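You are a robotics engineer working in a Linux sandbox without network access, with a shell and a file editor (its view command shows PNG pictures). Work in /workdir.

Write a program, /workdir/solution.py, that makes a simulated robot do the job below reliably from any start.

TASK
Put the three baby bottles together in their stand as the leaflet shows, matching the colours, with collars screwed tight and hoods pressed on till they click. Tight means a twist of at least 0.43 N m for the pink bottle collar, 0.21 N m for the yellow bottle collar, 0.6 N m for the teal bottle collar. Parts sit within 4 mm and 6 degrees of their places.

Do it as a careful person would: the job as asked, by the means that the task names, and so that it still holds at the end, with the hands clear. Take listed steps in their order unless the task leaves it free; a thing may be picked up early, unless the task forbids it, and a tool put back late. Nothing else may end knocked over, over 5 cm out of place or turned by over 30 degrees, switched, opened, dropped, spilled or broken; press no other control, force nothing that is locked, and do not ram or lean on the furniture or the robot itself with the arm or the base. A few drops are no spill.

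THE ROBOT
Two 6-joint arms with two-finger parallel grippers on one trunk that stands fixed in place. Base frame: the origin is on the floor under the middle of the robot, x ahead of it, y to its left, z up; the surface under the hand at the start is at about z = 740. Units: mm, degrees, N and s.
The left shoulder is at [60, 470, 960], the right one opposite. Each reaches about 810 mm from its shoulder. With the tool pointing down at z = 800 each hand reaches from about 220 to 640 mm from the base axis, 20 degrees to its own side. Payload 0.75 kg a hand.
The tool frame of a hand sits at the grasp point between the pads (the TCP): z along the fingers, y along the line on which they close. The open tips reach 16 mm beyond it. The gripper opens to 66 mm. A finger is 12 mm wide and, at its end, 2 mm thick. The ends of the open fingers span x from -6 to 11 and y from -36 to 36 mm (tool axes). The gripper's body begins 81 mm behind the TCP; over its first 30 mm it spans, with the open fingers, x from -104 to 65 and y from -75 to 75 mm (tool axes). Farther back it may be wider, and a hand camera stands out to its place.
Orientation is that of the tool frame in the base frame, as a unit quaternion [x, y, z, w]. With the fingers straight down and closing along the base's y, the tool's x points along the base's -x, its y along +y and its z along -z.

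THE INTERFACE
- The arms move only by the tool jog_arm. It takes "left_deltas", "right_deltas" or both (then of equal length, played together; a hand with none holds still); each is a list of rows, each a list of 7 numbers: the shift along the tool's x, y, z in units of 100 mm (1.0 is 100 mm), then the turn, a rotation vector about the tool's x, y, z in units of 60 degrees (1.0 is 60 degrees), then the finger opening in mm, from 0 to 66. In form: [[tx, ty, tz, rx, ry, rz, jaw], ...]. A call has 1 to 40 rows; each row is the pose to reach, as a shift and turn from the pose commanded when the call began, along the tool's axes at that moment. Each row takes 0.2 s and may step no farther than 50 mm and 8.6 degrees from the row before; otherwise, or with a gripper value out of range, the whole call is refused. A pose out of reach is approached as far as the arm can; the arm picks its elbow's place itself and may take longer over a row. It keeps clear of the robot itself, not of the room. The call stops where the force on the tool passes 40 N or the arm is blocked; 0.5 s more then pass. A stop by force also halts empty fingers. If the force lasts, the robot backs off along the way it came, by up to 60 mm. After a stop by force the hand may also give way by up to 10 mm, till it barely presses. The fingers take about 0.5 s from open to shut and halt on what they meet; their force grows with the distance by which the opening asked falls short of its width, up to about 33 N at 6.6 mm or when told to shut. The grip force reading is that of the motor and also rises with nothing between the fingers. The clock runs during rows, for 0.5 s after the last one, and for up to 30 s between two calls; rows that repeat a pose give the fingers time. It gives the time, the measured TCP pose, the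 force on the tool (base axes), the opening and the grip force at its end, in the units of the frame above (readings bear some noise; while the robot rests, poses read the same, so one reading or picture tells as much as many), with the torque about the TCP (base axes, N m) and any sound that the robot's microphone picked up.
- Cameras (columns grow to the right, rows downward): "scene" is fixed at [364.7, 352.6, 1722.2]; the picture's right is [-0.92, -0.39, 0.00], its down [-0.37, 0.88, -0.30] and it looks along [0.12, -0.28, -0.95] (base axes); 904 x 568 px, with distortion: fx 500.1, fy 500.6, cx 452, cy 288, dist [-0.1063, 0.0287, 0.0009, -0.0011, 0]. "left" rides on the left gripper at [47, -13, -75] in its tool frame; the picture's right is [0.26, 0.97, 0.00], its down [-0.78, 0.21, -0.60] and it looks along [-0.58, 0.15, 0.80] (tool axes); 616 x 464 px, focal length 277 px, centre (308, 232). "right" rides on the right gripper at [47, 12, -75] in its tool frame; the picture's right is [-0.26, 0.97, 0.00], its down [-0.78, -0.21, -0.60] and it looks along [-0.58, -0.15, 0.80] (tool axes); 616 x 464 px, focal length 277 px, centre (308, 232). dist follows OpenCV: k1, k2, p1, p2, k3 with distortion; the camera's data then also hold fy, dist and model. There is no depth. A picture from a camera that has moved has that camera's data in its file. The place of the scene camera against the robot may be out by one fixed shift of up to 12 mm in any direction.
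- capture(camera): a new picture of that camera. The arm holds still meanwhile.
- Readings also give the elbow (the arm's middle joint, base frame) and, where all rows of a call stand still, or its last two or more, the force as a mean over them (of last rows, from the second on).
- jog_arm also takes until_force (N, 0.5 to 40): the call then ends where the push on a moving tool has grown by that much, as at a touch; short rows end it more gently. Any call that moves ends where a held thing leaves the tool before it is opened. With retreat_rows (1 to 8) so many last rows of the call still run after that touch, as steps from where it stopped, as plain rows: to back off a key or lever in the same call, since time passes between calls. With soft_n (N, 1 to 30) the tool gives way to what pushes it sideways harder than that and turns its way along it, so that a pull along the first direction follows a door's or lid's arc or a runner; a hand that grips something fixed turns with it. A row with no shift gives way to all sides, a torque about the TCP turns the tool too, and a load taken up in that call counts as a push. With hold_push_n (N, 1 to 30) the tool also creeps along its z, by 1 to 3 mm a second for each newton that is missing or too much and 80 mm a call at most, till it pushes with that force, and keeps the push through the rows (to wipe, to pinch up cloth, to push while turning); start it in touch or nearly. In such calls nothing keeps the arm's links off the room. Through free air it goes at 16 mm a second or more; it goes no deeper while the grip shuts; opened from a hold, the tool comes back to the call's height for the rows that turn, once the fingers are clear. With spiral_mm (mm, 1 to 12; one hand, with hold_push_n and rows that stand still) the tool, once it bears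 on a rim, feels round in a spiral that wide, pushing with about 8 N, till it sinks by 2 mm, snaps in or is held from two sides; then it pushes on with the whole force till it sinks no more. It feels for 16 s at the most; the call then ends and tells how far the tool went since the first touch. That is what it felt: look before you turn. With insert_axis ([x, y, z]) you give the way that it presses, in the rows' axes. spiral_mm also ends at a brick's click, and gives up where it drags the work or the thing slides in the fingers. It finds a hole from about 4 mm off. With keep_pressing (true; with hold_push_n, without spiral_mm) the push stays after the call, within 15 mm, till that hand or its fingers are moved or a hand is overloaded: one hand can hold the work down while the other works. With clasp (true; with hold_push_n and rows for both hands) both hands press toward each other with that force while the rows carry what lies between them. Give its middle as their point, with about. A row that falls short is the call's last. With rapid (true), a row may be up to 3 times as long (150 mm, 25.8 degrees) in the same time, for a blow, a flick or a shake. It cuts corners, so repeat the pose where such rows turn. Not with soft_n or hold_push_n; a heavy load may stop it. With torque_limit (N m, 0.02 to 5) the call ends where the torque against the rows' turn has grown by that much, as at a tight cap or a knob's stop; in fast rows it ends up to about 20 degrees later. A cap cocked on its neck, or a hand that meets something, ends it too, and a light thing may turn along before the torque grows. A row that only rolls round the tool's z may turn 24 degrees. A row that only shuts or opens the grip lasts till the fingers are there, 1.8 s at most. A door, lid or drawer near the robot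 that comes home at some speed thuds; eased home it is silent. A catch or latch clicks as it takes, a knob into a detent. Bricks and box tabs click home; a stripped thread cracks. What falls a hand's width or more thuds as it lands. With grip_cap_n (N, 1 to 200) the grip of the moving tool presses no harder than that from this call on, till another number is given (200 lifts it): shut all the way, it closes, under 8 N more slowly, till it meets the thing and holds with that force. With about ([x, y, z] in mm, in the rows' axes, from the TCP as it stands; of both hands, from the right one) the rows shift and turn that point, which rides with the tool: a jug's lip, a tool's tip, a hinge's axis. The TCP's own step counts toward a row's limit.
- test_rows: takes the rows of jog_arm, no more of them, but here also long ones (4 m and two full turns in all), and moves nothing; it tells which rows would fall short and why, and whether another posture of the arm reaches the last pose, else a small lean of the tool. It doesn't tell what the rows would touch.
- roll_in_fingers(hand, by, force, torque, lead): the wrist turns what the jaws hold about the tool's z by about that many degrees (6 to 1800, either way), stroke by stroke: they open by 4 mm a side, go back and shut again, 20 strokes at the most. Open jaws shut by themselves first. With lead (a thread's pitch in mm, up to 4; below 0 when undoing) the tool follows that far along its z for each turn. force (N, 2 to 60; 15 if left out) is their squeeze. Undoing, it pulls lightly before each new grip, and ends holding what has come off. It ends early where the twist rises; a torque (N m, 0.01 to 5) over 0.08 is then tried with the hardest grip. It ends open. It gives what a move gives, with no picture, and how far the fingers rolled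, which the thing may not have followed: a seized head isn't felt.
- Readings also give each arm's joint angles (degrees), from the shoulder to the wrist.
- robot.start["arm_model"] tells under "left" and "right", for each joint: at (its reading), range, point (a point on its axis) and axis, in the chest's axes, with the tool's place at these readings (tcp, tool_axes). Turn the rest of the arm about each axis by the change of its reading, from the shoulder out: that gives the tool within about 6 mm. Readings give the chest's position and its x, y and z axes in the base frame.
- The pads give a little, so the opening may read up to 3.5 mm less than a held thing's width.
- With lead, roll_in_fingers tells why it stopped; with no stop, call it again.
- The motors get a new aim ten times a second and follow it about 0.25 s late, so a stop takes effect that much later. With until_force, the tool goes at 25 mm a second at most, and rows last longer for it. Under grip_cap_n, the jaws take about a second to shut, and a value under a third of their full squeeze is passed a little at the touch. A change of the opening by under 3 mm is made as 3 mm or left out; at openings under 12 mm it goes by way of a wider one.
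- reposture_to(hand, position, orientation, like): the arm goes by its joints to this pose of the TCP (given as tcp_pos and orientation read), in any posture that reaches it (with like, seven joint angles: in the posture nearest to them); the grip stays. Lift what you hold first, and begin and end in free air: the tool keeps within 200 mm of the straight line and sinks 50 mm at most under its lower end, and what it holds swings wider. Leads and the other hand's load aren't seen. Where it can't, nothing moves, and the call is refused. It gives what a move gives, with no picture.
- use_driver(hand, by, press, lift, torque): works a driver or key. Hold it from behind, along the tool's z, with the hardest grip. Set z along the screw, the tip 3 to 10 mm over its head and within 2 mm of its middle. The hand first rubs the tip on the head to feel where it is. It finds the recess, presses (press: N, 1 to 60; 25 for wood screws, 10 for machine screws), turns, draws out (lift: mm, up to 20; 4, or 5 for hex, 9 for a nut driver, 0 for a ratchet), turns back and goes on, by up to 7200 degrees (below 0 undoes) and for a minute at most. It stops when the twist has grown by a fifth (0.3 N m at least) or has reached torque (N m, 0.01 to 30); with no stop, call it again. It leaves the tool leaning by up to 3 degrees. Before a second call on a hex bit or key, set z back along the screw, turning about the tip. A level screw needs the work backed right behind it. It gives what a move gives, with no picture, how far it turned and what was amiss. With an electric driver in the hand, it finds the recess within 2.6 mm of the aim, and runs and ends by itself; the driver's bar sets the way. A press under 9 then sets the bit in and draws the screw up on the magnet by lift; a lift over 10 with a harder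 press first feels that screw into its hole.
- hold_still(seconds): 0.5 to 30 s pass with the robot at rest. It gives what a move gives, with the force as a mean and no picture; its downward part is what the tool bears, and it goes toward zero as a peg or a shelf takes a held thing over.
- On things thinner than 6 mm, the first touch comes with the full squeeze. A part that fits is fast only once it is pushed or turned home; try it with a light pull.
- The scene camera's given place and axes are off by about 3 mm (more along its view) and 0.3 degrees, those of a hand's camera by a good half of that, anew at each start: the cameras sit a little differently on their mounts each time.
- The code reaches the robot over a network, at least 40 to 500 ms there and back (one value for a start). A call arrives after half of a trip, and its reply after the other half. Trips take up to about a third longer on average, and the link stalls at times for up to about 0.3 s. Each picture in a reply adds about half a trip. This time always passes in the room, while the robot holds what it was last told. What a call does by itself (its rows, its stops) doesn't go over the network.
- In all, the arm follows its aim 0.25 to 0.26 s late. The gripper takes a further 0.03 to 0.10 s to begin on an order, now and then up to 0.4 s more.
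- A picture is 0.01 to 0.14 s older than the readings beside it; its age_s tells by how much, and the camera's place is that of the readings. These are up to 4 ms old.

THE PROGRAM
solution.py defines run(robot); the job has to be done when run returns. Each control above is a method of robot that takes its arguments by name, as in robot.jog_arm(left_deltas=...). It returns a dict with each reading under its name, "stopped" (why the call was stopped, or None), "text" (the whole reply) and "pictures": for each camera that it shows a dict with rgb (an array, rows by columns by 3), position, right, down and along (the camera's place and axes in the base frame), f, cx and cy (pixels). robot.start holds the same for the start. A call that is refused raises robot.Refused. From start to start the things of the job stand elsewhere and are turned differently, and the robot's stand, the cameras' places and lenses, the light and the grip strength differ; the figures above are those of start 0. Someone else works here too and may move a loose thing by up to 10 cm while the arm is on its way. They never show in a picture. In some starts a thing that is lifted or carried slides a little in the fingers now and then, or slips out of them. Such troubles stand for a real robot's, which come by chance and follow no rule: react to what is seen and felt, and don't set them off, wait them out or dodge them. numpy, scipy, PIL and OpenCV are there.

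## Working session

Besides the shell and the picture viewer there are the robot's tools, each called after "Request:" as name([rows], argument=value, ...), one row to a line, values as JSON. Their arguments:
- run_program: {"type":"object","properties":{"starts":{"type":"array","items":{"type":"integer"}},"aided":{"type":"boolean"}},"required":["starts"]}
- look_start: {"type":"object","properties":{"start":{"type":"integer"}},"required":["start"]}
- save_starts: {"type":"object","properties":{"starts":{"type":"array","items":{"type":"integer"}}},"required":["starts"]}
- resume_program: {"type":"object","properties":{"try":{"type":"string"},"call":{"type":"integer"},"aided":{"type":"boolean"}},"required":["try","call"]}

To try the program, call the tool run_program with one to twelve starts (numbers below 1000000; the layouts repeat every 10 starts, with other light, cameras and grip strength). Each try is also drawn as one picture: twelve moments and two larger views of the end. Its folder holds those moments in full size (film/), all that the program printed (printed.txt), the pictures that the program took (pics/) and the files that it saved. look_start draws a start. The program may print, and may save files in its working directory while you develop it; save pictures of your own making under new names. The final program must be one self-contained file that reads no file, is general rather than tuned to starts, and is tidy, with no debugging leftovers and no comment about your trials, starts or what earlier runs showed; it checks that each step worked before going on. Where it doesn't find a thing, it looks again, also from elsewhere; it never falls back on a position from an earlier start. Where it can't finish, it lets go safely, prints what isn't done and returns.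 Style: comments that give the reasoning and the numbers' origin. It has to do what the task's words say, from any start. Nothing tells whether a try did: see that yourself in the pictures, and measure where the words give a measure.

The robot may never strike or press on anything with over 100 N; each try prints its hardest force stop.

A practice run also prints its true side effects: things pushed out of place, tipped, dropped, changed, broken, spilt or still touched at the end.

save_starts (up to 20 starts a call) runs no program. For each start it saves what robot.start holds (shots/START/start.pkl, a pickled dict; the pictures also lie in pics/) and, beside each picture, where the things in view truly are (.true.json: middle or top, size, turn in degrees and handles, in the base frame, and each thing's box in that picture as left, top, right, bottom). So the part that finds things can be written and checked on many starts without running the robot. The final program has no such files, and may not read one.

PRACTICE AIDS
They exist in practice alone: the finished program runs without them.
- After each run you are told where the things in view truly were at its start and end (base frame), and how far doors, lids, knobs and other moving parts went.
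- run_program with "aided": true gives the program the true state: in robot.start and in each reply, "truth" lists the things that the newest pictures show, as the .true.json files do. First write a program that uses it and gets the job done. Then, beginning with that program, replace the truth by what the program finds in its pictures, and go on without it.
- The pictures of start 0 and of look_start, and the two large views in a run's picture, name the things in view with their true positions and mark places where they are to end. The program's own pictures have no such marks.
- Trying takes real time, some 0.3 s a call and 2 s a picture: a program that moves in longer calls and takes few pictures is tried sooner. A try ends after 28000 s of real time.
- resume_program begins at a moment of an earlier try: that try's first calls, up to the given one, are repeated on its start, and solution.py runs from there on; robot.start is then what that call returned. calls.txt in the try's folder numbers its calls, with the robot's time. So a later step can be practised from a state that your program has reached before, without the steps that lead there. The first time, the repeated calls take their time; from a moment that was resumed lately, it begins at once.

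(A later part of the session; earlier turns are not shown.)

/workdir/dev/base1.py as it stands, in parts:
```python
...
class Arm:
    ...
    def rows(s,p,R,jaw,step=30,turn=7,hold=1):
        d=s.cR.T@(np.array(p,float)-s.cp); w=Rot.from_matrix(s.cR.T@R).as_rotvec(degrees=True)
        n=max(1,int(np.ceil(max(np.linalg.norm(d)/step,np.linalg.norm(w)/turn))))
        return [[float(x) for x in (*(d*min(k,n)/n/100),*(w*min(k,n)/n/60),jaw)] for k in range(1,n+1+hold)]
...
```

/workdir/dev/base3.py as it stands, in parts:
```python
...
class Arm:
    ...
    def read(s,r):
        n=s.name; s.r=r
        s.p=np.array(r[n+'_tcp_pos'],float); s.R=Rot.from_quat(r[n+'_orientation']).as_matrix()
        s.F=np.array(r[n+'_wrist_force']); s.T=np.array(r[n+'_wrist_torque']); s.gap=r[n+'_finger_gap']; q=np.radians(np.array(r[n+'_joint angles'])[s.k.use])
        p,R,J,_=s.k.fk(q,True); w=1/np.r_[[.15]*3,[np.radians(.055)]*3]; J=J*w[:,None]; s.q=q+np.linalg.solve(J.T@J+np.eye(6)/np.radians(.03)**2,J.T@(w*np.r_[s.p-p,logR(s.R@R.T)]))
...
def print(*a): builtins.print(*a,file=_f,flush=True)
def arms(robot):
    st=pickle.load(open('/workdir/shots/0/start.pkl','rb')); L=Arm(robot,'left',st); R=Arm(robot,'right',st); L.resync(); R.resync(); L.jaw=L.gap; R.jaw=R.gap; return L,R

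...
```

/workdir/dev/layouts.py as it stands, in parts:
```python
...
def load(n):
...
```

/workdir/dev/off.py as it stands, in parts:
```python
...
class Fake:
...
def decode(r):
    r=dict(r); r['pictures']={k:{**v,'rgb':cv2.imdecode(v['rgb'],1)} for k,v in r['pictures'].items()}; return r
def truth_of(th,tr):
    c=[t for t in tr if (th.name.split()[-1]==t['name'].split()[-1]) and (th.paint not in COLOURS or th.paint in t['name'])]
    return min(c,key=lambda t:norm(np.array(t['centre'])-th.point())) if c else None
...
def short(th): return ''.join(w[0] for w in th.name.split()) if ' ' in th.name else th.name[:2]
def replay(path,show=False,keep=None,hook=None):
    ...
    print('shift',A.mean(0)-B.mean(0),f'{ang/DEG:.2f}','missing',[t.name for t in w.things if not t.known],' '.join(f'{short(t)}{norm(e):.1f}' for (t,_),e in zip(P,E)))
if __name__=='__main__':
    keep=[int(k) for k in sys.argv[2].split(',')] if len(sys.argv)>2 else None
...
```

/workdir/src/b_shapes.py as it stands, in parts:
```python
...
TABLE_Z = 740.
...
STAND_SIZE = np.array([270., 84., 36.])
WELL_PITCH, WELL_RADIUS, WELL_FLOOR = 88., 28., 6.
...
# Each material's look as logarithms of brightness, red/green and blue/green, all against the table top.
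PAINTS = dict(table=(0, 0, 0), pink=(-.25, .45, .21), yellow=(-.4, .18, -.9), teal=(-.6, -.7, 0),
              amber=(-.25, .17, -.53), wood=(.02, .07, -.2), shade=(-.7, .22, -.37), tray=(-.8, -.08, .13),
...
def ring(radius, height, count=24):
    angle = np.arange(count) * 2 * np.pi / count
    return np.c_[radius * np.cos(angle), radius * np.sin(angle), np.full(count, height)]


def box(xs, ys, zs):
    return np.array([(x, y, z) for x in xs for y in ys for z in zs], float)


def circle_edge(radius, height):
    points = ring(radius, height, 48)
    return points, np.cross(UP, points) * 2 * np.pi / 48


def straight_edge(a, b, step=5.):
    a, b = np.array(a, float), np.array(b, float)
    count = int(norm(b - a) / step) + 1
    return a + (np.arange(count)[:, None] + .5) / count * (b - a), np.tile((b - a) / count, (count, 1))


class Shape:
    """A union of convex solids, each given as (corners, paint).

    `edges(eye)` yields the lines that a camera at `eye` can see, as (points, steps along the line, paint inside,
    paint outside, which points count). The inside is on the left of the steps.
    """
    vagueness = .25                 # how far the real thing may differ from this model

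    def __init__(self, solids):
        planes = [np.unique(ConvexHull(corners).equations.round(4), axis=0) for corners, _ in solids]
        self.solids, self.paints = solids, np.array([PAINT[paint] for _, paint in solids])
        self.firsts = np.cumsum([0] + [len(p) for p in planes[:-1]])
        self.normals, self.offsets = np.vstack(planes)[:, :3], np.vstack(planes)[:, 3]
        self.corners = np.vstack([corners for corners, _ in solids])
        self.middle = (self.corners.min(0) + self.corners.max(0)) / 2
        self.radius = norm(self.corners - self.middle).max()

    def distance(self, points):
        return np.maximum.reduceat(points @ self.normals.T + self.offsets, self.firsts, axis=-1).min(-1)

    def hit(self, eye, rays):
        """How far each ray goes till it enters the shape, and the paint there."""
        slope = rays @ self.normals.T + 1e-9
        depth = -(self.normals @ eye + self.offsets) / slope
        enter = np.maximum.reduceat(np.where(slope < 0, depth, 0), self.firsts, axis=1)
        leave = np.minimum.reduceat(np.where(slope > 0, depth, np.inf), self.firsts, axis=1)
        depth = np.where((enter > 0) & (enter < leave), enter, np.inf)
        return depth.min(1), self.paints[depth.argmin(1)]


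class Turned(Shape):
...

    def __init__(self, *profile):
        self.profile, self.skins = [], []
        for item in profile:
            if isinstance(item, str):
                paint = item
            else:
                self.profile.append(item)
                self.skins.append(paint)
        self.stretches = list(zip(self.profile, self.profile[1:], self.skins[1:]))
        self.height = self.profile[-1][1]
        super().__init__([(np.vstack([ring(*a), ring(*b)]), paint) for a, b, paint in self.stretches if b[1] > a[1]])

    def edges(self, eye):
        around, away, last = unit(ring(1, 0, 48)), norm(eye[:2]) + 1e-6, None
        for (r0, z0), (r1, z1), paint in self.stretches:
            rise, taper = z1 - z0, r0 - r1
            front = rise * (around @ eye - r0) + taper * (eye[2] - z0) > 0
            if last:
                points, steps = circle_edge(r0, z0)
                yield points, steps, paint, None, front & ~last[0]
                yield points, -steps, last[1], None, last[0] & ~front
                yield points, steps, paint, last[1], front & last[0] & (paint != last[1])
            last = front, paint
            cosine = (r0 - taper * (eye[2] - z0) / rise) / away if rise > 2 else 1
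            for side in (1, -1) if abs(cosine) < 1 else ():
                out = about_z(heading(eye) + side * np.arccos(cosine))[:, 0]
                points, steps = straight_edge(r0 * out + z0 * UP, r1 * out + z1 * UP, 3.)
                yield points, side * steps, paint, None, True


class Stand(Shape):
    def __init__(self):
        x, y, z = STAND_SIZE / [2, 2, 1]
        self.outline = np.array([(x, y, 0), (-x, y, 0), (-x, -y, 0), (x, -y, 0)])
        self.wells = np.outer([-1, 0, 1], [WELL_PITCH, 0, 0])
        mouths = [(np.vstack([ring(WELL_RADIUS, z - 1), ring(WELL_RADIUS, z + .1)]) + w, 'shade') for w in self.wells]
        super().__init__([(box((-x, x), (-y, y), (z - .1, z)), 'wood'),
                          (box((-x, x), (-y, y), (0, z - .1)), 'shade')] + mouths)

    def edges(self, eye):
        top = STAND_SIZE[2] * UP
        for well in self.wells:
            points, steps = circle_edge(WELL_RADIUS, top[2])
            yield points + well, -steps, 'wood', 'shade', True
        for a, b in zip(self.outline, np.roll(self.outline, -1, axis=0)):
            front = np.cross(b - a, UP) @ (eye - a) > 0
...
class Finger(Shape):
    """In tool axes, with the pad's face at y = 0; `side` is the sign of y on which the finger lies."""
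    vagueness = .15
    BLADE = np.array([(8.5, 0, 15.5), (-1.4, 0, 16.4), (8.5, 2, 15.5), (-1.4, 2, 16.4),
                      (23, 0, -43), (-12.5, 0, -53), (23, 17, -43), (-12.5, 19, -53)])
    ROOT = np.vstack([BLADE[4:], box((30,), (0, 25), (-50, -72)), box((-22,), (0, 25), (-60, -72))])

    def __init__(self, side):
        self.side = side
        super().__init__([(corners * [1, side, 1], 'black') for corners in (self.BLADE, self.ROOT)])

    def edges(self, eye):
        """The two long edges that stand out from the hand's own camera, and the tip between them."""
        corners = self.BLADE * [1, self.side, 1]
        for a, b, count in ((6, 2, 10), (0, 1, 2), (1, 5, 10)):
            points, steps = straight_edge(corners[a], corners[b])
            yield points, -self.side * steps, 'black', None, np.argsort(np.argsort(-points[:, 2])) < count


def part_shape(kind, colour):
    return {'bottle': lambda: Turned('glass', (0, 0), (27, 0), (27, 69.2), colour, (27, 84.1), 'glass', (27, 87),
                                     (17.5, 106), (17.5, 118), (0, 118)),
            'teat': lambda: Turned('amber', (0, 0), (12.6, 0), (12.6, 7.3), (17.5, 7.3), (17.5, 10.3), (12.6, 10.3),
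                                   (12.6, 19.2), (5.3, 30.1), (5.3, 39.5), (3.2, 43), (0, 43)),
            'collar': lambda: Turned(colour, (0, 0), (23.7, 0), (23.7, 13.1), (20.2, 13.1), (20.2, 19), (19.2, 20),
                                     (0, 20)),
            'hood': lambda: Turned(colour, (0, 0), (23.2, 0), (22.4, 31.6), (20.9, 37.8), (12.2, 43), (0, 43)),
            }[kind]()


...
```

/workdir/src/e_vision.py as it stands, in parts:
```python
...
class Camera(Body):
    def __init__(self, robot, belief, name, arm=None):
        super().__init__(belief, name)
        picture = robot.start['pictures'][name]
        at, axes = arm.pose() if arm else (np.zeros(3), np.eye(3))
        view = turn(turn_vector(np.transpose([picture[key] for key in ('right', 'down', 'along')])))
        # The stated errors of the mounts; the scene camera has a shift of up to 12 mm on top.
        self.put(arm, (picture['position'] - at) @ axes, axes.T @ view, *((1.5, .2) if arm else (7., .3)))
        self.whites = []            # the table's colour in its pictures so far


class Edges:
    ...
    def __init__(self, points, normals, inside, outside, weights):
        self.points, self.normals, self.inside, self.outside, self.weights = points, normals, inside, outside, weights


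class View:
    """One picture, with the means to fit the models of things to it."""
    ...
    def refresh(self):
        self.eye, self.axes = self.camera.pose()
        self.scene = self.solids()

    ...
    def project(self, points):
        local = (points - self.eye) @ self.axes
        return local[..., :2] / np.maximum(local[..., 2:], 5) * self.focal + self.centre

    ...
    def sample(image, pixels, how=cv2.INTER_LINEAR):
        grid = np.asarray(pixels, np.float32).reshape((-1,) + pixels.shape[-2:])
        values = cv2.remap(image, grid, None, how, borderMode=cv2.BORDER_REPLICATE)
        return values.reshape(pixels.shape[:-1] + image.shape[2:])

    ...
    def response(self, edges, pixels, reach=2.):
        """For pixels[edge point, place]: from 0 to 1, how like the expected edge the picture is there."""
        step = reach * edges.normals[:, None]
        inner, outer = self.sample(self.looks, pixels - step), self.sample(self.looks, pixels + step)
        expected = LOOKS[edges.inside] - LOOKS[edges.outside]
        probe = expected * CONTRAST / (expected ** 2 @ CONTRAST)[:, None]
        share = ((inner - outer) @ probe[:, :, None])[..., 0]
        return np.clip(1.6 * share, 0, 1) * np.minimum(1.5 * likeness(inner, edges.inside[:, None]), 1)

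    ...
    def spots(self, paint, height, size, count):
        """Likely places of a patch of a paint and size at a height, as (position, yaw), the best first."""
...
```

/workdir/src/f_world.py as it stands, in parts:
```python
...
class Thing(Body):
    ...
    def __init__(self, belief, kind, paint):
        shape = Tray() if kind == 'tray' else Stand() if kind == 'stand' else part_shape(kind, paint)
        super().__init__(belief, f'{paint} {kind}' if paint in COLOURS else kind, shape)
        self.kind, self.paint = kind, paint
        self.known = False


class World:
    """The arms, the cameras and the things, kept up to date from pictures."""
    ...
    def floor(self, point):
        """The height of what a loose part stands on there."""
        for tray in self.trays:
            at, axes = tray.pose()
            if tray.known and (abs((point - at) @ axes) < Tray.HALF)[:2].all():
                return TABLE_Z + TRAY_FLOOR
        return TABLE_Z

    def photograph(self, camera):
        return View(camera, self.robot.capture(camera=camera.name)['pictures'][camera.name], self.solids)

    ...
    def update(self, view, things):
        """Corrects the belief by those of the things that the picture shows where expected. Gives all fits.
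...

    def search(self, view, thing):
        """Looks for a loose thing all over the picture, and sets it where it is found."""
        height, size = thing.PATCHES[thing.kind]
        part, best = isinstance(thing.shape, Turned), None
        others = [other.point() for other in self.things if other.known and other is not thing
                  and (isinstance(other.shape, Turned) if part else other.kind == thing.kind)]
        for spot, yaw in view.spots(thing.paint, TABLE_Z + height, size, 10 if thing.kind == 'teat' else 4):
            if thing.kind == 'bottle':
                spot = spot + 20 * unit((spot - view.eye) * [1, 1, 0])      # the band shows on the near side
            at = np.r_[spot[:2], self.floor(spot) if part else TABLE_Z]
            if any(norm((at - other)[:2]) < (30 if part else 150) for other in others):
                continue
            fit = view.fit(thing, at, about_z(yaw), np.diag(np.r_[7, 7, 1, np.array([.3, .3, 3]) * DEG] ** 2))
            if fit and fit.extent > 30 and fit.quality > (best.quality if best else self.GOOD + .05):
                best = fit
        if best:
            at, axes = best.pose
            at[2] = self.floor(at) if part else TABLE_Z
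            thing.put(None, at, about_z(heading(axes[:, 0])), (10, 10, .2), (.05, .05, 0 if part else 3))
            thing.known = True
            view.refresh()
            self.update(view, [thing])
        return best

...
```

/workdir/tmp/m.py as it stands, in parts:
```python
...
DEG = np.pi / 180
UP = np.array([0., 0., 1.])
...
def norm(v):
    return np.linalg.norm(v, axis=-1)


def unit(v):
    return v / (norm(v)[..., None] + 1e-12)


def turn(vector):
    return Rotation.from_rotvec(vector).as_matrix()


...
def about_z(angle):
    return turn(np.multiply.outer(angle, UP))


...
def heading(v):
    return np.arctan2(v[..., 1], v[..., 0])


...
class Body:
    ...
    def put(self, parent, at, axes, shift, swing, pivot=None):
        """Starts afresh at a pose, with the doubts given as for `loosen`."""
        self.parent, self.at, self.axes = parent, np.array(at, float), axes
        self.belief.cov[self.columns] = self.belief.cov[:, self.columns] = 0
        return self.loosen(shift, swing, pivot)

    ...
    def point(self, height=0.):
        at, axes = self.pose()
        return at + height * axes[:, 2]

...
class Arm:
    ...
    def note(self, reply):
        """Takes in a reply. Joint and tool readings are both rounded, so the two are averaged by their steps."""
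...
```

View /workdir/tmp/a.png

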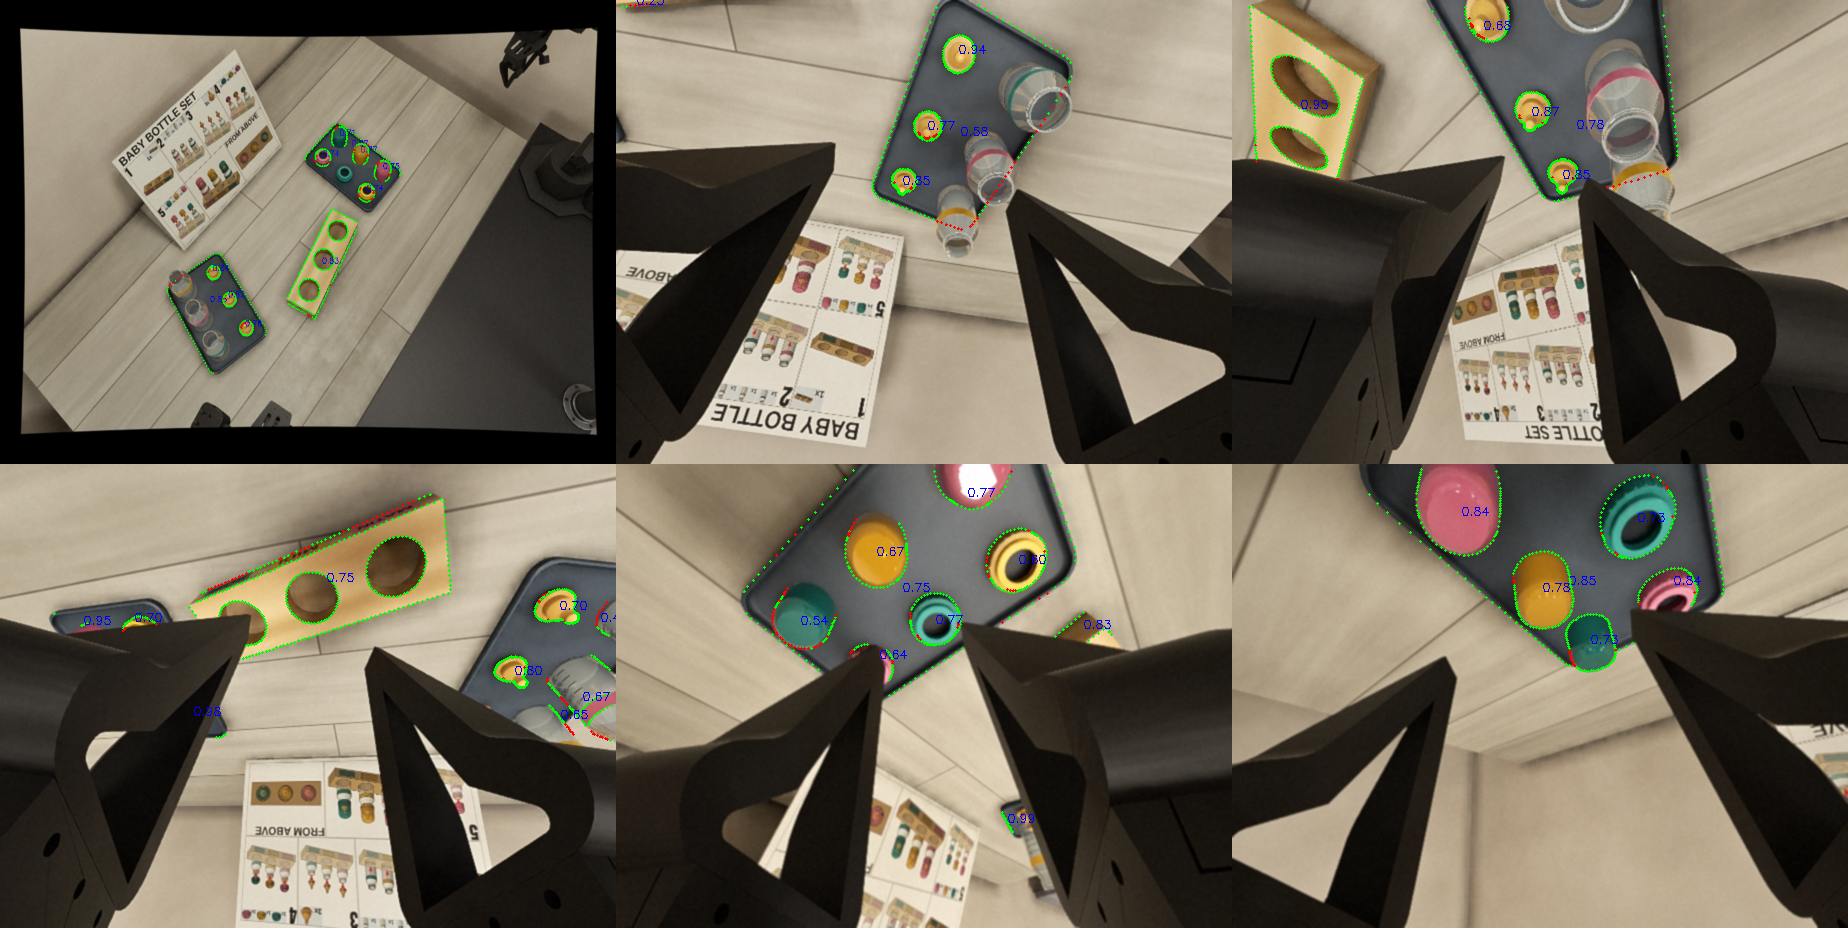

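```bash
cd /workdir && sed -i 's/yield points, -self.side \* steps/yield points, self.side * steps/' src/b_shapes.py && sed -i 's/np.clip(1.6 \* share, 0, 1)/np.clip(3 * share - .2, 0, 1)/' src/e_vision.py && (python3 dev/off.py 1,2,3,4,5 & python3 dev/off.py 6,7,8,9,10 > tmp/o2; wait; cat tmp/o2) && python3 dev/off.py 9 1,2,3,4,7,8
```

```text
shift [  4.7 -11.1] -1.82 missing ['yellow collar', 'teal hood'] tr18.1 tr4.3 st12.3 pc15.6 tc104.3 ph20.7 yh19.2 pb5.3 yb3.1 tb7.8 te2.4 te5.0 te7.6
shift [0.5 2.7] 0.11 missing [] tr0.2 tr0.7 st0.7 pc0.7 yc0.7 tc0.4 ph0.7 yh0.4 th0.5 pb0.6 yb0.7 tb1.3 te0.8 te0.6 te0.3
shift [11.7 15.6] -3.79 missing ['teal hood', 'teal bottle'] tr45.8 tr20.8 st29.4 pc232.0 yc108.2 tc113.2 ph140.7 yh411.2 pb21.0 yb26.7 te26.3 te20.6 te14.6
shift [-11.7  -9.3] 2.88 missing ['pink hood', 'teal hood'] tr26.8 tr10.7 st16.4 pc161.7 yc23.4 tc125.7 yh28.7 pb12.0 yb15.1 tb8.2 te13.8 te5.4 te10.1
shift [-4.1 -2.1] -0.14 missing [] tr0.5 tr0.6 st0.4 pc0.0 yc0.9 tc0.8 ph0.7 yh0.9 th1.0 pb0.7 yb0.7 tb1.0 te0.8 te0.2 te0.8
shift [-10.9 -14.1] 2.69 missing ['pink hood'] tr25.7 tr9.0 st12.1 pc170.8 yc23.0 tc23.6 yh26.4 th27.7 pb10.1 yb13.8 tb6.7 te5.9 te10.0 te12.9
shift [-0.2  2.9] 0.02 missing [] tr1.3 tr1.1 st0.2 pc0.7 yc0.8 tc0.9 ph0.9 yh1.0 th1.0 pb0.8 yb0.3 tb1.2 te0.9 te0.7 te0.8
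shift [-3.4 -4.7] 0.21 missing [] tr1.1 tr1.5 st0.5 pc0.9 yc1.2 tc0.5 ph0.3 yh0.8 th0.9 pb0.5 yb1.1 tb1.5 te1.3 te0.4 te0.5
shift [ 11.9 -11.6] -0.97 missing ['teal hood'] tr6.0 tr14.1 st9.8 pc13.2 yc15.6 tc117.5 ph17.6 yh16.3 pb6.3 yb4.4 tb8.8 te4.5 te8.5 te6.5
shift [ 2.8 -0.6] 0.22 missing [] tr0.5 tr0.9 st0.5 pc0.6 yc1.0 tc0.2 ph1.2 yh0.3 th1.0 pb0.9 yb0.6 tb1.1 te0.6 te0.3 te0.6
0 s 2.4s tr:0.83/4.0 tr:0.78/1.3 st:0.78/1.3 pc:0.73/0.2 yc:0.78/0.4 tc:0.62/1.7 ph:0.67/1.3 yh:0.69/1.7 te:0.79/0.8 te:0.79/0.3 te:0.75/0.7
1 l 0.8s fi:0.59/3.4 fi:0.65/2.6 st:0.89/0.9 tr:0.49/3.0 te:0.60/1.5 te:0.76/1.7 te:0.67/1.0
2 l 0.7s fi:0.26/3.8 fi:0.32/1.8!130 st:0.64/1.2 tr:0.76/1.2 te:0.79/1.6 te:0.87/0.4 te:0.87/0.4
3 l 0.8s fi:0.51/2.7 fi:0.73/1.2 tr:0.30/2.3 te:0.85/0.7 te:0.79/1.3 te:0.69/1.0 st:0.27/1.3 pb:0.71/1.4 yb:0.75/1.6
4 l 0.8s fi:0.46/2.2!132 fi:0.51/2.5 st:0.66/1.3 yb:0.65/1.4 pb:0.50/2.5 te:0.89/0.3 yc:0.85/0.9 te:0.89/0.8 te:0.85/0.8 ph:0.74/0.8 tr:0.93/0.4 tr:0.51/1.0
5 l 0.7s fi:0.57/2.3 fi:0.73/1.3 st:0.88/1.7 tr:0.60/1.6 pb:0.56/0.9 te:0.81/1.1 yb:0.68/0.7 te:0.76/0.6 te:0.85/0.3 tb:0.73/2.0
6 r 0.5s fi:0.63/2.1 fi:0.73/2.6 st:0.91/2.1 tr:0.55/3.5 yc:0.45/1.2!168 ph:0.69/1.6 pc:0.71/1.4 tc:0.07/0.4!105 yh:0.53/1.1
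7 r 0.5s fi:0.26/3.8 fi:0.43/2.4!131 tr:0.69/2.3 yc:0.65/1.7 tc:0.04/0.9!249 pc:0.72/0.6 st:0.50/1.5 yh:0.85/1.1 yb:0.53/1.0!102 te:0.86/0.7 tr:0.83/0.6
8 r 0.3s fi:0.74/1.8 fi:0.67/1.7 tr:0.74/1.7 ph:0.90/1.1 yh:0.77/1.8 tc:0.13/1.2!117 yc:0.67/1.8 pc:0.70/0.8
9 r 0.5s fi:0.47/3.0 fi:0.48/2.0!132 st:0.90/1.4 pc:0.82/0.9 yb:0.69/0.5 tr:0.81/0.8 te:0.88/0.7 tr:0.87/0.9 te:0.87/0.4
10 r 0.6s fi:0.61/1.1 fi:0.80/1.4 st:0.79/1.2 tb:0.58/0.9 pb:0.65/0.4 yb:0.61/0.4 te:0.88/0.7 te:0.87/0.3 te:0.84/0.6 tr:0.90/0.6 tr:0.55/0.8
11 r 0.5s fi:0.80/1.6 fi:0.81/1.2 st:0.68/1.5 tr:0.74/1.1 yh:0.78/1.0 pc:0.77/0.4 tc:0.03/0.5!135 ph:0.99/0.2 te:0.65/1.0
shift [ 11.9 -11.6] -0.97 missing ['teal hood'] tr6.0 tr14.1 st9.8 pc13.2 yc15.6 tc117.5 ph17.6 yh16.3 pb6.3 yb4.4 tb8.8 te4.5 te8.5 te6.5
left [ 0.3  0.2 -0.6 -1.6 -1.2  0.5] [ 0.   0.3  0.  -0.2 -1.4  0. ] [-0.5 -0.9 -0.3] [ 47.9 -11.2 -74.6]
right [-1.7 -0.2  0.6  3.8 -1.7 -2.2] [0.  1.3 0.2 0.1 0.2 0. ] [-2.5 -2.8 -2.2] [ 45.4   8.3 -74.5]
```

View /workdir/tmp/a.png

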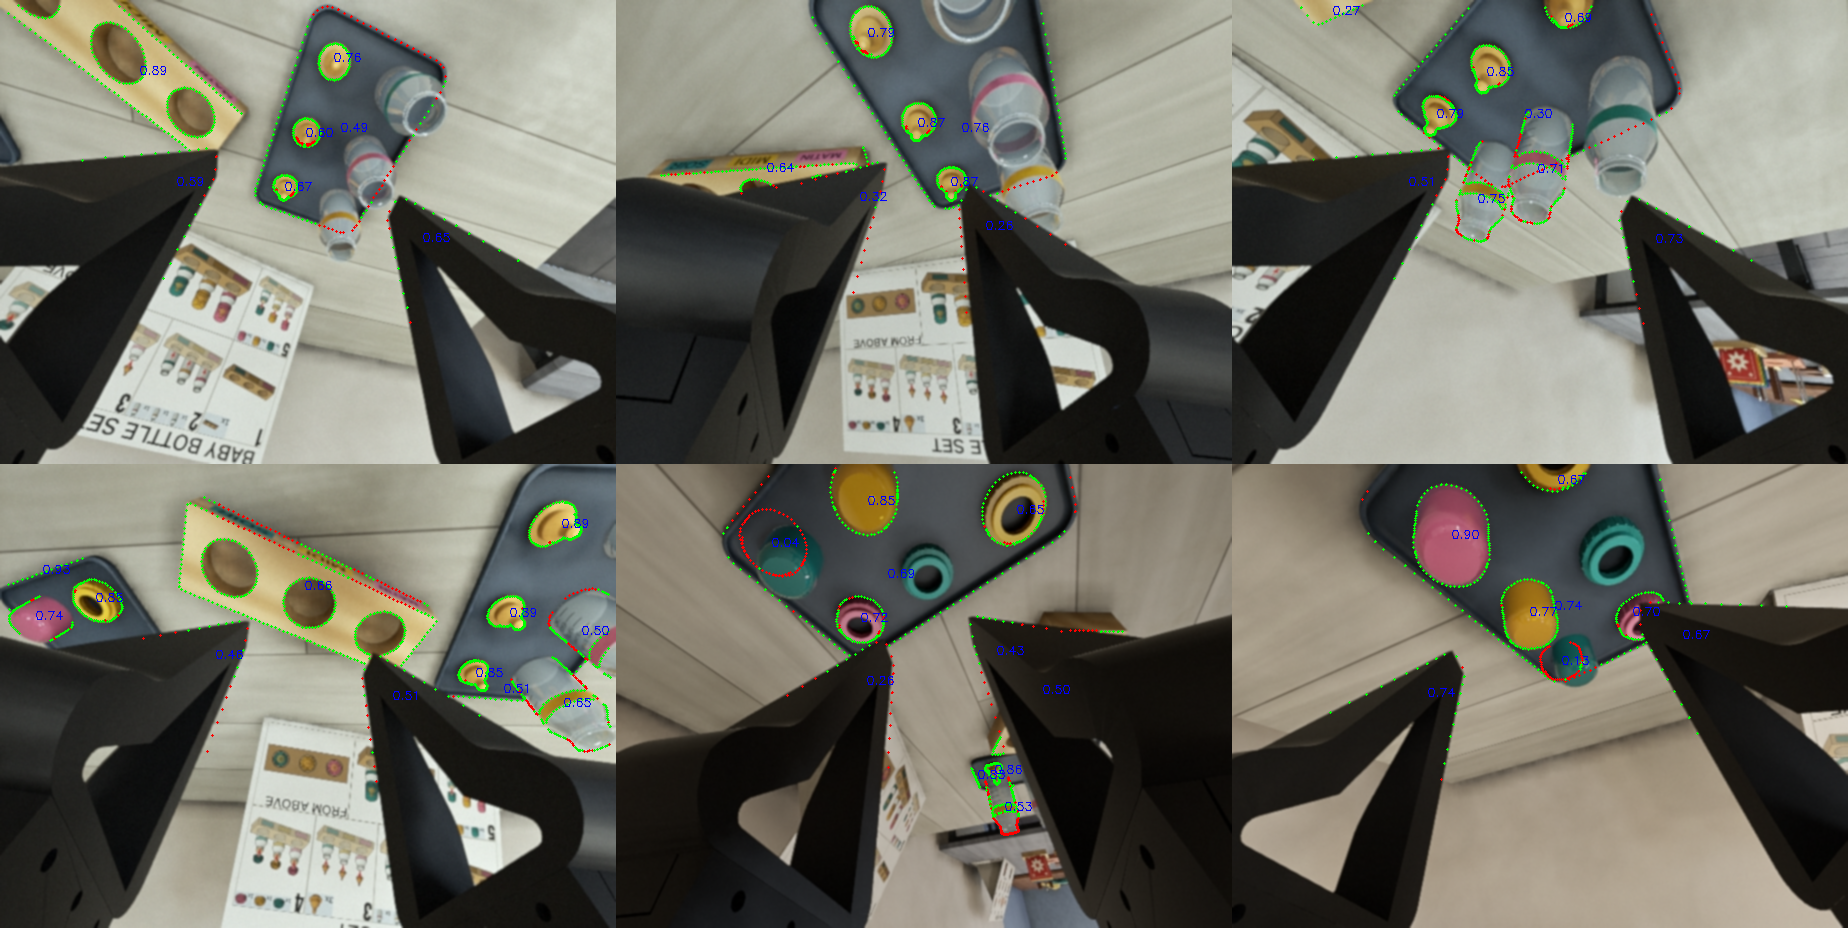

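```bash
cd /workdir && cat > dev/fingfit.py <<'E'
import sys; sys.path.insert(0,'/workdir/dev')
from off import *
from scipy.optimize import least_squares
from scipy.sparse import lil_matrix
np.set_printoptions(precision=2)
# lines: outer-near, tip, inner-far  (two points each)
L0=np.array([[(8.5,2,15.5),(19.5,13.4,-29)],[(8.5,0,15.5),(-1.4,0,16.4)],[(-1.4,0,16.4),(-10.4,0,-40)]])
obs=[];cams=[]
for s in range(1,11):
    st,calls=pickle.load(open(f'/workdir/runs/014_start{s}/calls.pkl','rb')); rb=Fake(st); w=World(rb)
    base=len(cams); cams+=[(a.camera.at.copy(),a.camera.axes.copy()) for a in w.arms]
    for name,kw,r in calls:
        if name!='capture':
            for a in w.arms: a.note(r)
            continue
        if kw['camera']=='scene': continue
        k=int(kw['camera']=='right'); a=w.arms[k]; p=decode(r)['pictures'][a.name]
        obs.append((base+k,a.gap,cv2.GaussianBlur(p['rgb'].astype(np.float32).mean(2),(0,0),.7),p['f']))
def proj(P,c,x,f):
    at,ax=cams[c]; l=(P-at-x[:3])@(turn(x[3:]*DEG)@ax); return l[...,:2]/l[...,2:]*f+[307.5,231.5]
def lines(L,gap,side,al): P=L.copy(); P[...,1]=side*(P[...,1]+gap/2+al*(66-gap)/2); return P
X=np.zeros((len(cams),6)); L=L0.copy(); al=0
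for reach in (9,5,3,2):
    D=[]
    for c,gap,im,f in obs:
        for side in(1,-1):
            for j,(A,B) in enumerate(lines(L,gap,side,al)):
                if gap<40 and side*cams[c][0][1]>0 and j>0: continue
                t=np.linspace(.06,.8 if gap>60 else .55,14)[:,None] if j!=1 else np.linspace(.3,.7,3)[:,None]
                u=proj(A+t*(B-A),c,X[c],f); d=unit(u[-1]-u[0]); n=np.array([-d[1],d[0]])*side*(-1 if j==0 else 1)
                sv=np.arange(-reach-1,reach+1.01,.5); v=View.sample(im,u[:,None]+sv[:,None]*n); g=v[:,2:]-v[:,:-2]; k=np.clip(g.argmax(1),1,g.shape[1]-2); r=np.arange(len(u))
                a,b,cc=g[r,k-1],g[r,k],g[r,k+1]; off=sv[k+1]+np.clip(.25*(a-cc)/np.minimum(a-2*b+cc,-1e-3),-.5,.5); ok=(b>15)&(b>=a)&(b>=cc)&(u>8).all(1)&(u<[608,456]).all(1)
                if ok.sum()>1: D.append((c,gap,side,j,f,(u+off[:,None]*n)[ok]))
    def res(z):
        L=L0+z[:18].reshape(3,2,3); X=z[19:].reshape(-1,6); out=[]
        Rm=[turn(x[3:]*DEG)@cams[c][1] for c,x in enumerate(X)]
        for c,gap,side,j,f,U in D:
            l=(lines(L[j],gap,side,z[18])-cams[c][0]-X[c,:3])@Rm[c]; A,B=l[:,:2]/l[:,2:]*f+[307.5,231.5]; d=unit(B-A); out.append((U-A)@[-d[1],d[0]]/.5)
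        return np.r_[np.concatenate(out),z[:18]/1.5,z[18]*1000*FIX,(X/[1.5,1.5,1.5,.2,.2,.2]).ravel()*3]
    FIX=1
    z=np.r_[(L-L0).ravel(),al,X.ravel()]; n=sum(len(d[5]) for d in D); S=lil_matrix((n+len(z),len(z))); S[:,:19]=1; i=0
    for d in D: S[i:i+len(d[5]),19+6*d[0]:25+6*d[0]]=1; i+=len(d[5])
    for k in range(len(z)): S[n+k,k]=1
    r=least_squares(res,z,jac_sparsity=S,loss='soft_l1',max_nfev=15,x_scale='jac'); z=r.x; L=L0+z[:18].reshape(3,2,3); al=z[18]; X=z[19:].reshape(-1,6)
    print(reach,n,np.median(abs(r.fun[:n]))*.5,np.percentile(abs(r.fun[:n]),90)*.5,al)
print(L); print(X.mean(0),X.std(0)); print(X[::2].mean(0),X[1::2].mean(0))
i=0;T={}
for c,gap,side,j,f,U in D: T.setdefault((round(gap/5)*5,side*int(np.sign(cams[c][0][1])),j),[]).append(r.fun[i:i+len(U)].mean()*.5*side); i+=len(U)
for k in sorted(T): print(k,len(T[k]),f'{np.mean(T[k]):.2f} {np.std(T[k]):.2f}',end=' | ')
print(np.array([c[0] for c in cams]).T)
E
time python3 dev/fingfit.py
```

```text
9 5838 0.34752199588064364 1.5123743479398801 0.033146470837345524
5 5838 0.11491181361555752 0.2989454224648108 0.0008647162609383229
3 5878 0.10829919145732722 0.35068496313237624 0.00020035853945145316
2 5359 0.09709071151484425 0.29872379517763303 0.0007519326804653266
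[[[  8.33   2.51  15.64]
  [ 17.61  20.58 -28.65]]

 [[ 10.29  -0.09  15.69]
  [ -1.29  -0.25  16.48]]

 [[ -1.01  -0.1   16.95]
  [-18.49   4.63 -32.41]]]
[ 0.18 -0.41 -0.15  0.01 -0.   -0.02] [1.08 1.11 2.02 0.06 0.09 0.12]
[ 0.4  -0.92  0.51  0.03  0.01 -0.08] [-0.04  0.1  -0.8  -0.   -0.01  0.04]
(30, -1, 0) 20 0.07 0.12 | (30, -1, 2) 20 0.00 0.12 | (30, 1, 0) 20 0.03 0.11 | (45, -1, 0) 16 0.08 0.03 | (45, -1, 2) 16 -0.07 0.11 | (45, 1, 0) 16 -0.11 0.12 | (45, 1, 2) 16 -0.04 0.16 | (65, -1, 0) 69 -0.02 0.04 | (65, -1, 2) 69 0.01 0.05 | (65, 1, 0) 69 -0.03 0.06 | (65, 1, 1) 1 0.63 0.00 | (65, 1, 2) 69 0.02 0.06 | [[ 46.58  46.91  46.56  46.69  46.71  46.87  46.82  46.8   46.68  46.6   46.89  46.66  46.44  46.58  46.53  47.02  46.94  46.63  47.1   46.66]
 [-11.83  11.73 -12.24  11.65 -11.86  11.74 -11.88  11.96 -11.55  11.62 -11.75  11.84 -11.81  12.01 -11.87  11.8  -11.83  11.65 -11.88  11.87]
 [-75.62 -74.78 -75.71 -75.12 -75.63 -74.84 -75.73 -75.16 -75.46 -75.13 -75.78 -75.   -75.42 -74.67 -75.62 -74.93 -75.78 -75.1  -75.54 -74.8 ]]
real	0m20.676s
user	0m20.553s
sys	0m0.235s
```

```bash
cd /workdir && python3 - <<'E'
s=open('src/b_shapes.py').read()
s=s.replace('''    BLADE = np.array([(8.5, 0, 15.5), (-1.4, 0, 16.4), (8.5, 2, 15.5), (-1.4, 2, 16.4),
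                      (23, 0, -43), (-12.5, 0, -53), (23, 17, -43), (-12.5, 19, -53)])
    ROOT = np.vstack([BLADE[4:], box((30,), (0, 25), (-50, -72)), box((-22,), (0, 25), (-60, -72))])
''','''    BLADE = np.array([(8.4, 0, 15.6), (-1, -.1, 16.95), (8.33, 2.51, 15.64), (-1, 2.5, 16.9),
                      (21, 4, -43), (-22.24, 5.65, -43), (20.62, 26.43, -43), (-22, 26.4, -43)])
    ROOT = np.vstack([BLADE[4:], box((-26, 29), (5, 32), (-51, -72))])
''')
s=s.replace('''        """The two long edges that stand out from the hand's own camera, and the tip between them."""
        corners = self.BLADE * [1, self.side, 1]
        for a, b, count in ((6, 2, 10), (0, 1, 2), (1, 5, 10)):
            points, steps = straight_edge(corners[a], corners[b])
            yield points, self.side * steps, 'black', None, np.argsort(np.argsort(-points[:, 2])) < count
''','''        """The two long edges that stand out as the hand's own camera sees them."""
        corners = self.BLADE * [1, self.side, 1]
        for a, b in ((6, 2), (1, 5)):
            points, steps = straight_edge(corners[a], corners[b], 3.)
            yield points, self.side * steps, 'black', None, (points[:, 2] > -18) & (points[:, 2] < 14)
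''')
s=s.replace('''class Shape:
    """A union of convex solids, each given as (corners, paint).
''','''class Shape:
    """A union of convex solids, each given as (corners, paint). Holes are painted on: (middle, radius, paint, rim's).
''')
s=s.replace('''    def __init__(self, solids):
        planes =''','''    def __init__(self, solids, holes=()):
        self.holes = holes
        solids = solids + [(np.vstack([ring(radius, -1), ring(radius, .1)]) + middle, paint)
                           for middle, radius, paint, _ in holes]
        planes =''')
s=s.replace('''    def distance(self, points):''','''    def edges(self, eye):
        for middle, radius, paint, rim in self.holes:
            points, steps = circle_edge(radius, 0)
            yield points + middle, -steps, rim, paint, True

    def distance(self, points):''')
s=s.replace("def __init__(self, *profile):","def __init__(self, *profile, holes=()):")
s=s.replace('''        super().__init__([(np.vstack([ring(*a), ring(*b)]), paint) for a, b, paint in self.stretches if b[1] > a[1]])

    def edges(self, eye):
''','''        super().__init__([(np.vstack([ring(*a), ring(*b)]), paint) for a, b, paint in self.stretches if b[1] > a[1]],
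                         holes)

    def edges(self, eye):
        yield from super().edges(eye)
''')
s=s.replace('''        mouths = [(np.vstack([ring(WELL_RADIUS, z - 1), ring(WELL_RADIUS, z + .1)]) + w, 'shade') for w in self.wells]
        super().__init__([(box((-x, x), (-y, y), (z - .1, z)), 'wood'),
                          (box((-x, x), (-y, y), (0, z - .1)), 'shade')] + mouths)

    def edges(self, eye):
        top = STAND_SIZE[2] * UP
        for well in self.wells:
            points, steps = circle_edge(WELL_RADIUS, top[2])
            yield points + well, -steps, 'wood', 'shade', True
''','''        super().__init__([(box((-x, x), (-y, y), (z - .1, z)), 'wood'), (box((-x, x), (-y, y), (0, z - .1)), 'shade')],
                         [(well + z * UP, WELL_RADIUS, 'shade', 'wood') for well in self.wells])

    def edges(self, eye):
        yield from super().edges(eye)
        top = STAND_SIZE[2] * UP
''')
s=s.replace('''                                     (0, 20)),''','''                                     (0, 20), holes=[(20 * UP, 13.4, 'black', colour)]),''')
s=s.replace("teal=(-.6, -.7, 0)","teal=(-.6, -.6, 0)")
open('src/b_shapes.py','w').write(s)

s=open('src/e_vision.py').read()
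s=s.replace("*((1.5, .2) if arm else (7., .3)))","*(([1.3, 1.3, 2.2], .15) if arm else (7., .3)))")
open('src/e_vision.py','w').write(s)

s=open('src/f_world.py').read()
a=s.index("    def search(self, view, thing):"); 
s=s[:a]+'''    def candidates(self, view, thing):
        """Fits of a loose thing at the likely places all over the picture."""
        height, size = thing.PATCHES[thing.kind]
        for spot, yaw in view.spots(thing.paint, TABLE_Z + height, size, 10 if thing.kind == 'teat' else 4):
            if thing.kind == 'bottle':
                spot = spot + 20 * unit((spot - view.eye) * [1, 1, 0])      # the band shows on the near side
            at = np.r_[spot[:2], self.floor(spot) if thing.part else TABLE_Z]
            if not self.taken(thing, at):
                fit = view.fit(thing, at, about_z(yaw), np.diag(np.r_[7, 7, 1, np.array([.3, .3, 3]) * DEG] ** 2))
                if fit and fit.extent > 30 and fit.quality > self.GOOD:
                    yield fit

    def taken(self, thing, at):
        return any(norm((at - other.point())[:2]) < (30 if thing.part else 100) for other in self.things
                   if other.known and other is not thing and other.part == thing.part)

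    def search(self, view, things):
        """Finds what it can of these loose things. Where two would fit one place, the better fit has it."""
        found = {}
        for fit in sorted((fit for thing in things for fit in self.candidates(view, thing)), key=lambda f: -f.quality):
            thing, (at, axes) = fit.thing, fit.pose
            if thing not in found and not self.taken(thing, at):
                at[2] = self.floor(at) if thing.part else TABLE_Z
                thing.put(None, at, about_z(heading(axes[:, 0])), (10, 10, .2), (.05, .05, 0 if thing.part else 3))
                thing.known, found[thing] = True, fit
        view.refresh()
        self.update(view, found)
        return found

    def look(self, camera):
        view = self.photograph(camera)
        fingers = camera.parent.fingers if camera.parent else []
        view.fits = self.update(view, fingers + [thing for thing in self.things if thing.known])
        for part in (False, True):
            view.fits |= self.search(view, [thing for thing in self.things if not thing.known and thing.part == part
                                            and (camera.parent or thing.kind != 'bottle')])
        return view
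'''
s=s.replace("self.kind, self.paint = kind, paint\n","self.kind, self.paint, self.part = kind, paint, isinstance(shape, Turned)\n")
open('src/f_world.py','w').write(s)
E
cat > dev/all10.sh <<'E'
cd /workdir; python3 -c "
import sys; sys.path.insert(0,'dev'); import off" ; (python3 dev/off.py 1,2,3,4,5 > tmp/o1 & sleep 1; python3 dev/off.py 6,7,8,9,10 > tmp/o2; wait; cat tmp/o1 tmp/o2)
E
export OMP_NUM_THREADS=1; sh dev/all10.sh;  python3 dev/off.py 9 1,2,3,4,7,8
```

```text
shift [-0.6 -3.2] 0.02 missing ['yellow collar'] tr0.5 tr0.8 st0.7 pc0.6 tc0.7 ph1.2 yh0.6 th0.4 pb1.0 yb0.8 tb0.6 te0.9 te0.4 te0.4
shift [0.2 2.7] 0.12 missing [] tr0.4 tr0.7 st0.7 pc0.8 yc0.7 tc0.4 ph0.8 yh0.6 th0.8 pb0.7 yb0.6 tb1.0 te0.9 te0.6 te0.3
shift [-4.5 -7.6] 0.35 missing ['teal bottle'] tr0.5 tr0.7 st0.6 pc0.4 yc0.6 tc0.7 ph0.6 yh0.6 th0.7 pb0.4 yb1.3 te0.4 te0.2 te0.2
shift [-2.8  0.7] 0.07 missing [] tr1.0 tr1.2 st0.5 pc1.1 yc0.8 tc1.3 ph1.3 yh0.4 th1.0 pb1.7 yb1.0 tb0.9 te0.7 te0.4 te0.9
shift [-3.9 -2.3] -0.03 missing [] tr0.7 tr0.6 st0.2 pc0.1 yc0.9 tc0.8 ph0.7 yh0.9 th1.1 pb0.7 yb0.7 tb1.4 te0.9 te0.2 te0.9
shift [ 0.2 -7.2] 0.25 missing [] tr0.9 tr0.2 st0.5 pc0.3 yc0.4 tc0.4 ph1.3 yh0.6 th0.4 pb0.7 yb1.3 tb0.6 te0.9 te1.0 te0.4
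shift [0.  4.3] 0.05 missing [] tr1.3 tr1.0 st0.1 pc0.6 yc0.8 tc0.9 ph0.8 yh0.9 th1.0 pb1.0 yb0.5 tb1.0 te0.9 te0.6 te0.6
shift [-3.8 -4.5] 0.21 missing [] tr1.1 tr1.3 st0.3 pc0.7 yc0.9 tc0.4 ph0.1 yh0.5 th0.7 pb0.2 yb1.0 tb1.2 te1.1 te0.4 te0.5
shift [ 4.6 -6. ] 0.39 missing [] tr0.7 tr1.1 st0.3 pc0.5 yc0.2 tc0.3 ph0.9 yh0.9 th0.3 pb0.4 yb0.7 tb1.1 te0.7 te0.5 te0.2
shift [ 2.3 -0.5] 0.24 missing [] tr0.5 tr0.7 st0.6 pc0.6 yc0.8 tc0.2 ph1.0 yh0.2 th1.1 pb0.8 yb0.8 tb0.9 te0.5 te0.2 te0.7
0 s 1.6s tr:0.83/4.0 tr:0.80/1.0 st:0.78/1.8 te:0.79/0.8 te:0.79/0.4 te:0.75/0.6 yc:0.74/0.4 yh:0.74/1.4 pc:0.72/0.3 ph:0.67/1.1 th:0.66/2.4
1 l 0.4s fi:0.96/1.3 fi:0.92/0.7 st:0.90/1.1 tr:0.66/0.9 te:0.68/1.2 te:0.85/1.1 te:0.78/0.7
2 l 0.5s fi:0.81/0.4 fi:0.83/0.6 st:0.63/1.3 tr:0.77/1.0 te:0.77/1.7 te:0.86/0.6 te:0.88/0.4
3 l 0.6s fi:0.91/0.3 fi:0.94/0.5 tr:0.44/1.0 te:0.87/0.6 te:0.83/0.9 te:0.80/0.4 st:0.76/0.4 pb:0.71/1.5 yb:0.66/1.5
4 l 0.5s fi:0.91/0.5 fi:0.84/0.6 st:0.65/1.6 yb:0.69/1.2 yc:0.66/0.5 pb:0.51/2.4 te:0.89/0.5 te:0.90/0.7 ph:0.77/0.9 te:0.85/0.8 tr:0.92/0.6 tr:0.93/0.4
5 l 0.4s fi:0.87/0.3 fi:0.97/0.1 st:0.89/0.9 tr:0.65/0.8 pb:0.59/1.1 te:0.81/0.9 yb:0.68/0.7 te:0.79/0.5 te:0.86/0.2 tb:0.73/2.0
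6 r 0.3s fi:0.93/1.1 fi:0.94/1.6 st:0.90/2.3 tr:0.55/3.6 yc:0.44/1.3!257 pc:0.74/0.9 ph:0.66/2.0 yh:0.81/1.1 th:0.67/1.0 tc:0.67/0.8
7 r 0.3s fi:0.93/0.3 fi:0.88/1.0 yc:0.55/2.0 tr:0.66/2.2 tc:0.73/0.5 pc:0.67/1.0 th:0.58/1.6 st:0.77/1.3 yh:0.86/0.9 yb:0.53/0.4!101 te:0.89/0.2 tr:0.67/1.2 pb:0.54/0.6!30
8 r 0.2s fi:0.97/0.4 fi:0.86/0.3 tc:0.62/1.0 tr:0.81/2.2 ph:0.87/2.1 yh:0.80/1.2 th:0.63/0.9 yc:0.57/1.5 pc:0.67/0.8
9 r 0.3s fi:0.93/0.5 fi:0.77/0.6 st:0.89/1.1 tc:0.61/1.2 pc:0.66/1.1 yb:0.69/0.6 tr:0.89/0.8 te:0.86/0.9 tr:0.89/0.9 te:0.88/0.4
10 r 0.3s fi:0.75/0.2 fi:0.96/0.3 st:0.79/1.4 tb:0.58/0.9 pb:0.66/0.3 yb:0.62/0.5 te:0.87/0.6 te:0.87/0.4 te:0.87/0.5 tr:0.94/0.5 tr:0.54/0.7
11 r 0.3s fi:0.97/0.5 fi:0.96/0.4 st:0.65/1.1 tr:0.89/0.9 tc:0.59/0.7 yh:0.76/1.4 pc:0.61/0.5 th:0.58/0.6 ph:0.98/0.4 te:0.74/0.7
shift [ 4.6 -6. ] 0.39 missing [] tr0.7 tr1.1 st0.3 pc0.5 yc0.2 tc0.3 ph0.9 yh0.9 th0.3 pb0.4 yb0.7 tb1.1 te0.7 te0.5 te0.2
left [ 0.1  0.2 -0.2 -2.  -1.6  0.4] [ 0.   0.3  0.1  0.1 -0.4  0. ] [1.  0.9 1.8] [ 48.3 -12.5 -74.4]
right [-1.4 -0.6  0.7  4.  -1.8 -2.1] [ 0.   0.7  0.1 -0.2  0.4  0. ] [-2.3 -6.  -1.6] [ 45.3   9.4 -74.1]
```

```bash
cd /workdir && cat > dev/weak.py <<'E'
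import sys; sys.path.insert(0,'/workdir/dev')
from off import *
from multiprocessing import Pool
def crop(v,th,f,pose,size=200):
    at,ax=pose; u=v.project(at+f.points@ax.T); c=(u.min(0)+u.max(0))/2; h=max(np.ptp(u,axis=0).max()/2+8,16); k=size/2/h
    M=np.array([[k,0,size/2-k*c[0]],[0,k,size/2-k*c[1]]]); im=np.clip(cv2.warpAffine(v.rgb,M,(size,size),flags=cv2.INTER_CUBIC),0,255).astype(np.uint8)
    e=abs(np.sum((f.pixels-u)*f.normals,1))
    for p,s,ee in zip((u-c)*k+size/2,f.sure,e): cv2.circle(im,tuple((p*8).astype(int)),10,(255,0,0) if s<.5 else (0,0,255) if ee>1 else (0,255,0),-1,shift=3)
    cv2.putText(im,f'{short(th)} {f.quality:.2f}',(2,12),0,.45,(255,255,255),1); return im
def one(s):
    out=[]; w0,tr,_=replay(f'/workdir/runs/014_start{s}/calls.pkl')
    def hook(w,v):
        for th,t0 in zip(w.things,w0.things):
            if not th.known:
                t=truth_of(th,tr)
                if th.kind=='teat' or (th.kind=='bottle' and not v.camera.parent): continue
                f=v.fit(th,np.r_[t['centre'][:2],745]+w.stand.point()-np.r_[truth_of(w.stand,tr)['centre'][:2],740],np.eye(3),np.diag([9,9,.1,1e-6,1e-6,1e-6]))
                if f and f.extent>50: out.append((th.kind+'?',f.quality,crop(v,th,f,f.pose)))
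            f=v.fits.get(th)
            if f and f.extent>50: out.append((th.kind,f.quality,crop(v,th,f,f.pose)))
    replay(f'/workdir/runs/014_start{s}/calls.pkl',hook=hook); return out
if __name__=='__main__':
    R=sum(Pool(2).map(one,range(1,11)),[]); rows=[]
    for k in ('tray','stand','bottle','bottle?','teat','collar','collar?','hood'):
        r=sorted([x for x in R if x[0]==k],key=lambda x:x[1])
        if r: print(k,len(r),np.percentile([x[1] for x in r],[0,5,25,50,75])*100)
        if k in sys.argv[1:] and r: ims=[x[2] for x in r[::max(1,len(r)//36)][:9]]; rows.append(np.hstack(ims+[ims[0]*0]*(9-len(ims))))
    if rows: cv2.imwrite('/workdir/tmp/a.png',np.vstack(rows)[...,::-1])
E
export OMP_NUM_THREADS=1; python3 dev/weak.py stand bottle bottle? collar collar? hood
```

```text
tray 132 [ 6.8 48.6 64.8 77.2 87.1]
stand 94 [55.1 67.1 78.5 84.9 89.9]
bottle 116 [25.  50.5 60.8 68.  72.8]
bottle? 59 [52.3 55.2 63.5 71.8 79.4]
teat 194 [54.4 70.  78.1 83.2 87.2]
collar 156 [23.7 52.  62.6 67.5 71.9]
collar? 11 [14.6 35.1 59.5 68.3 69.4]
hood 157 [32.2 57.6 66.4 75.8 83.7]
```

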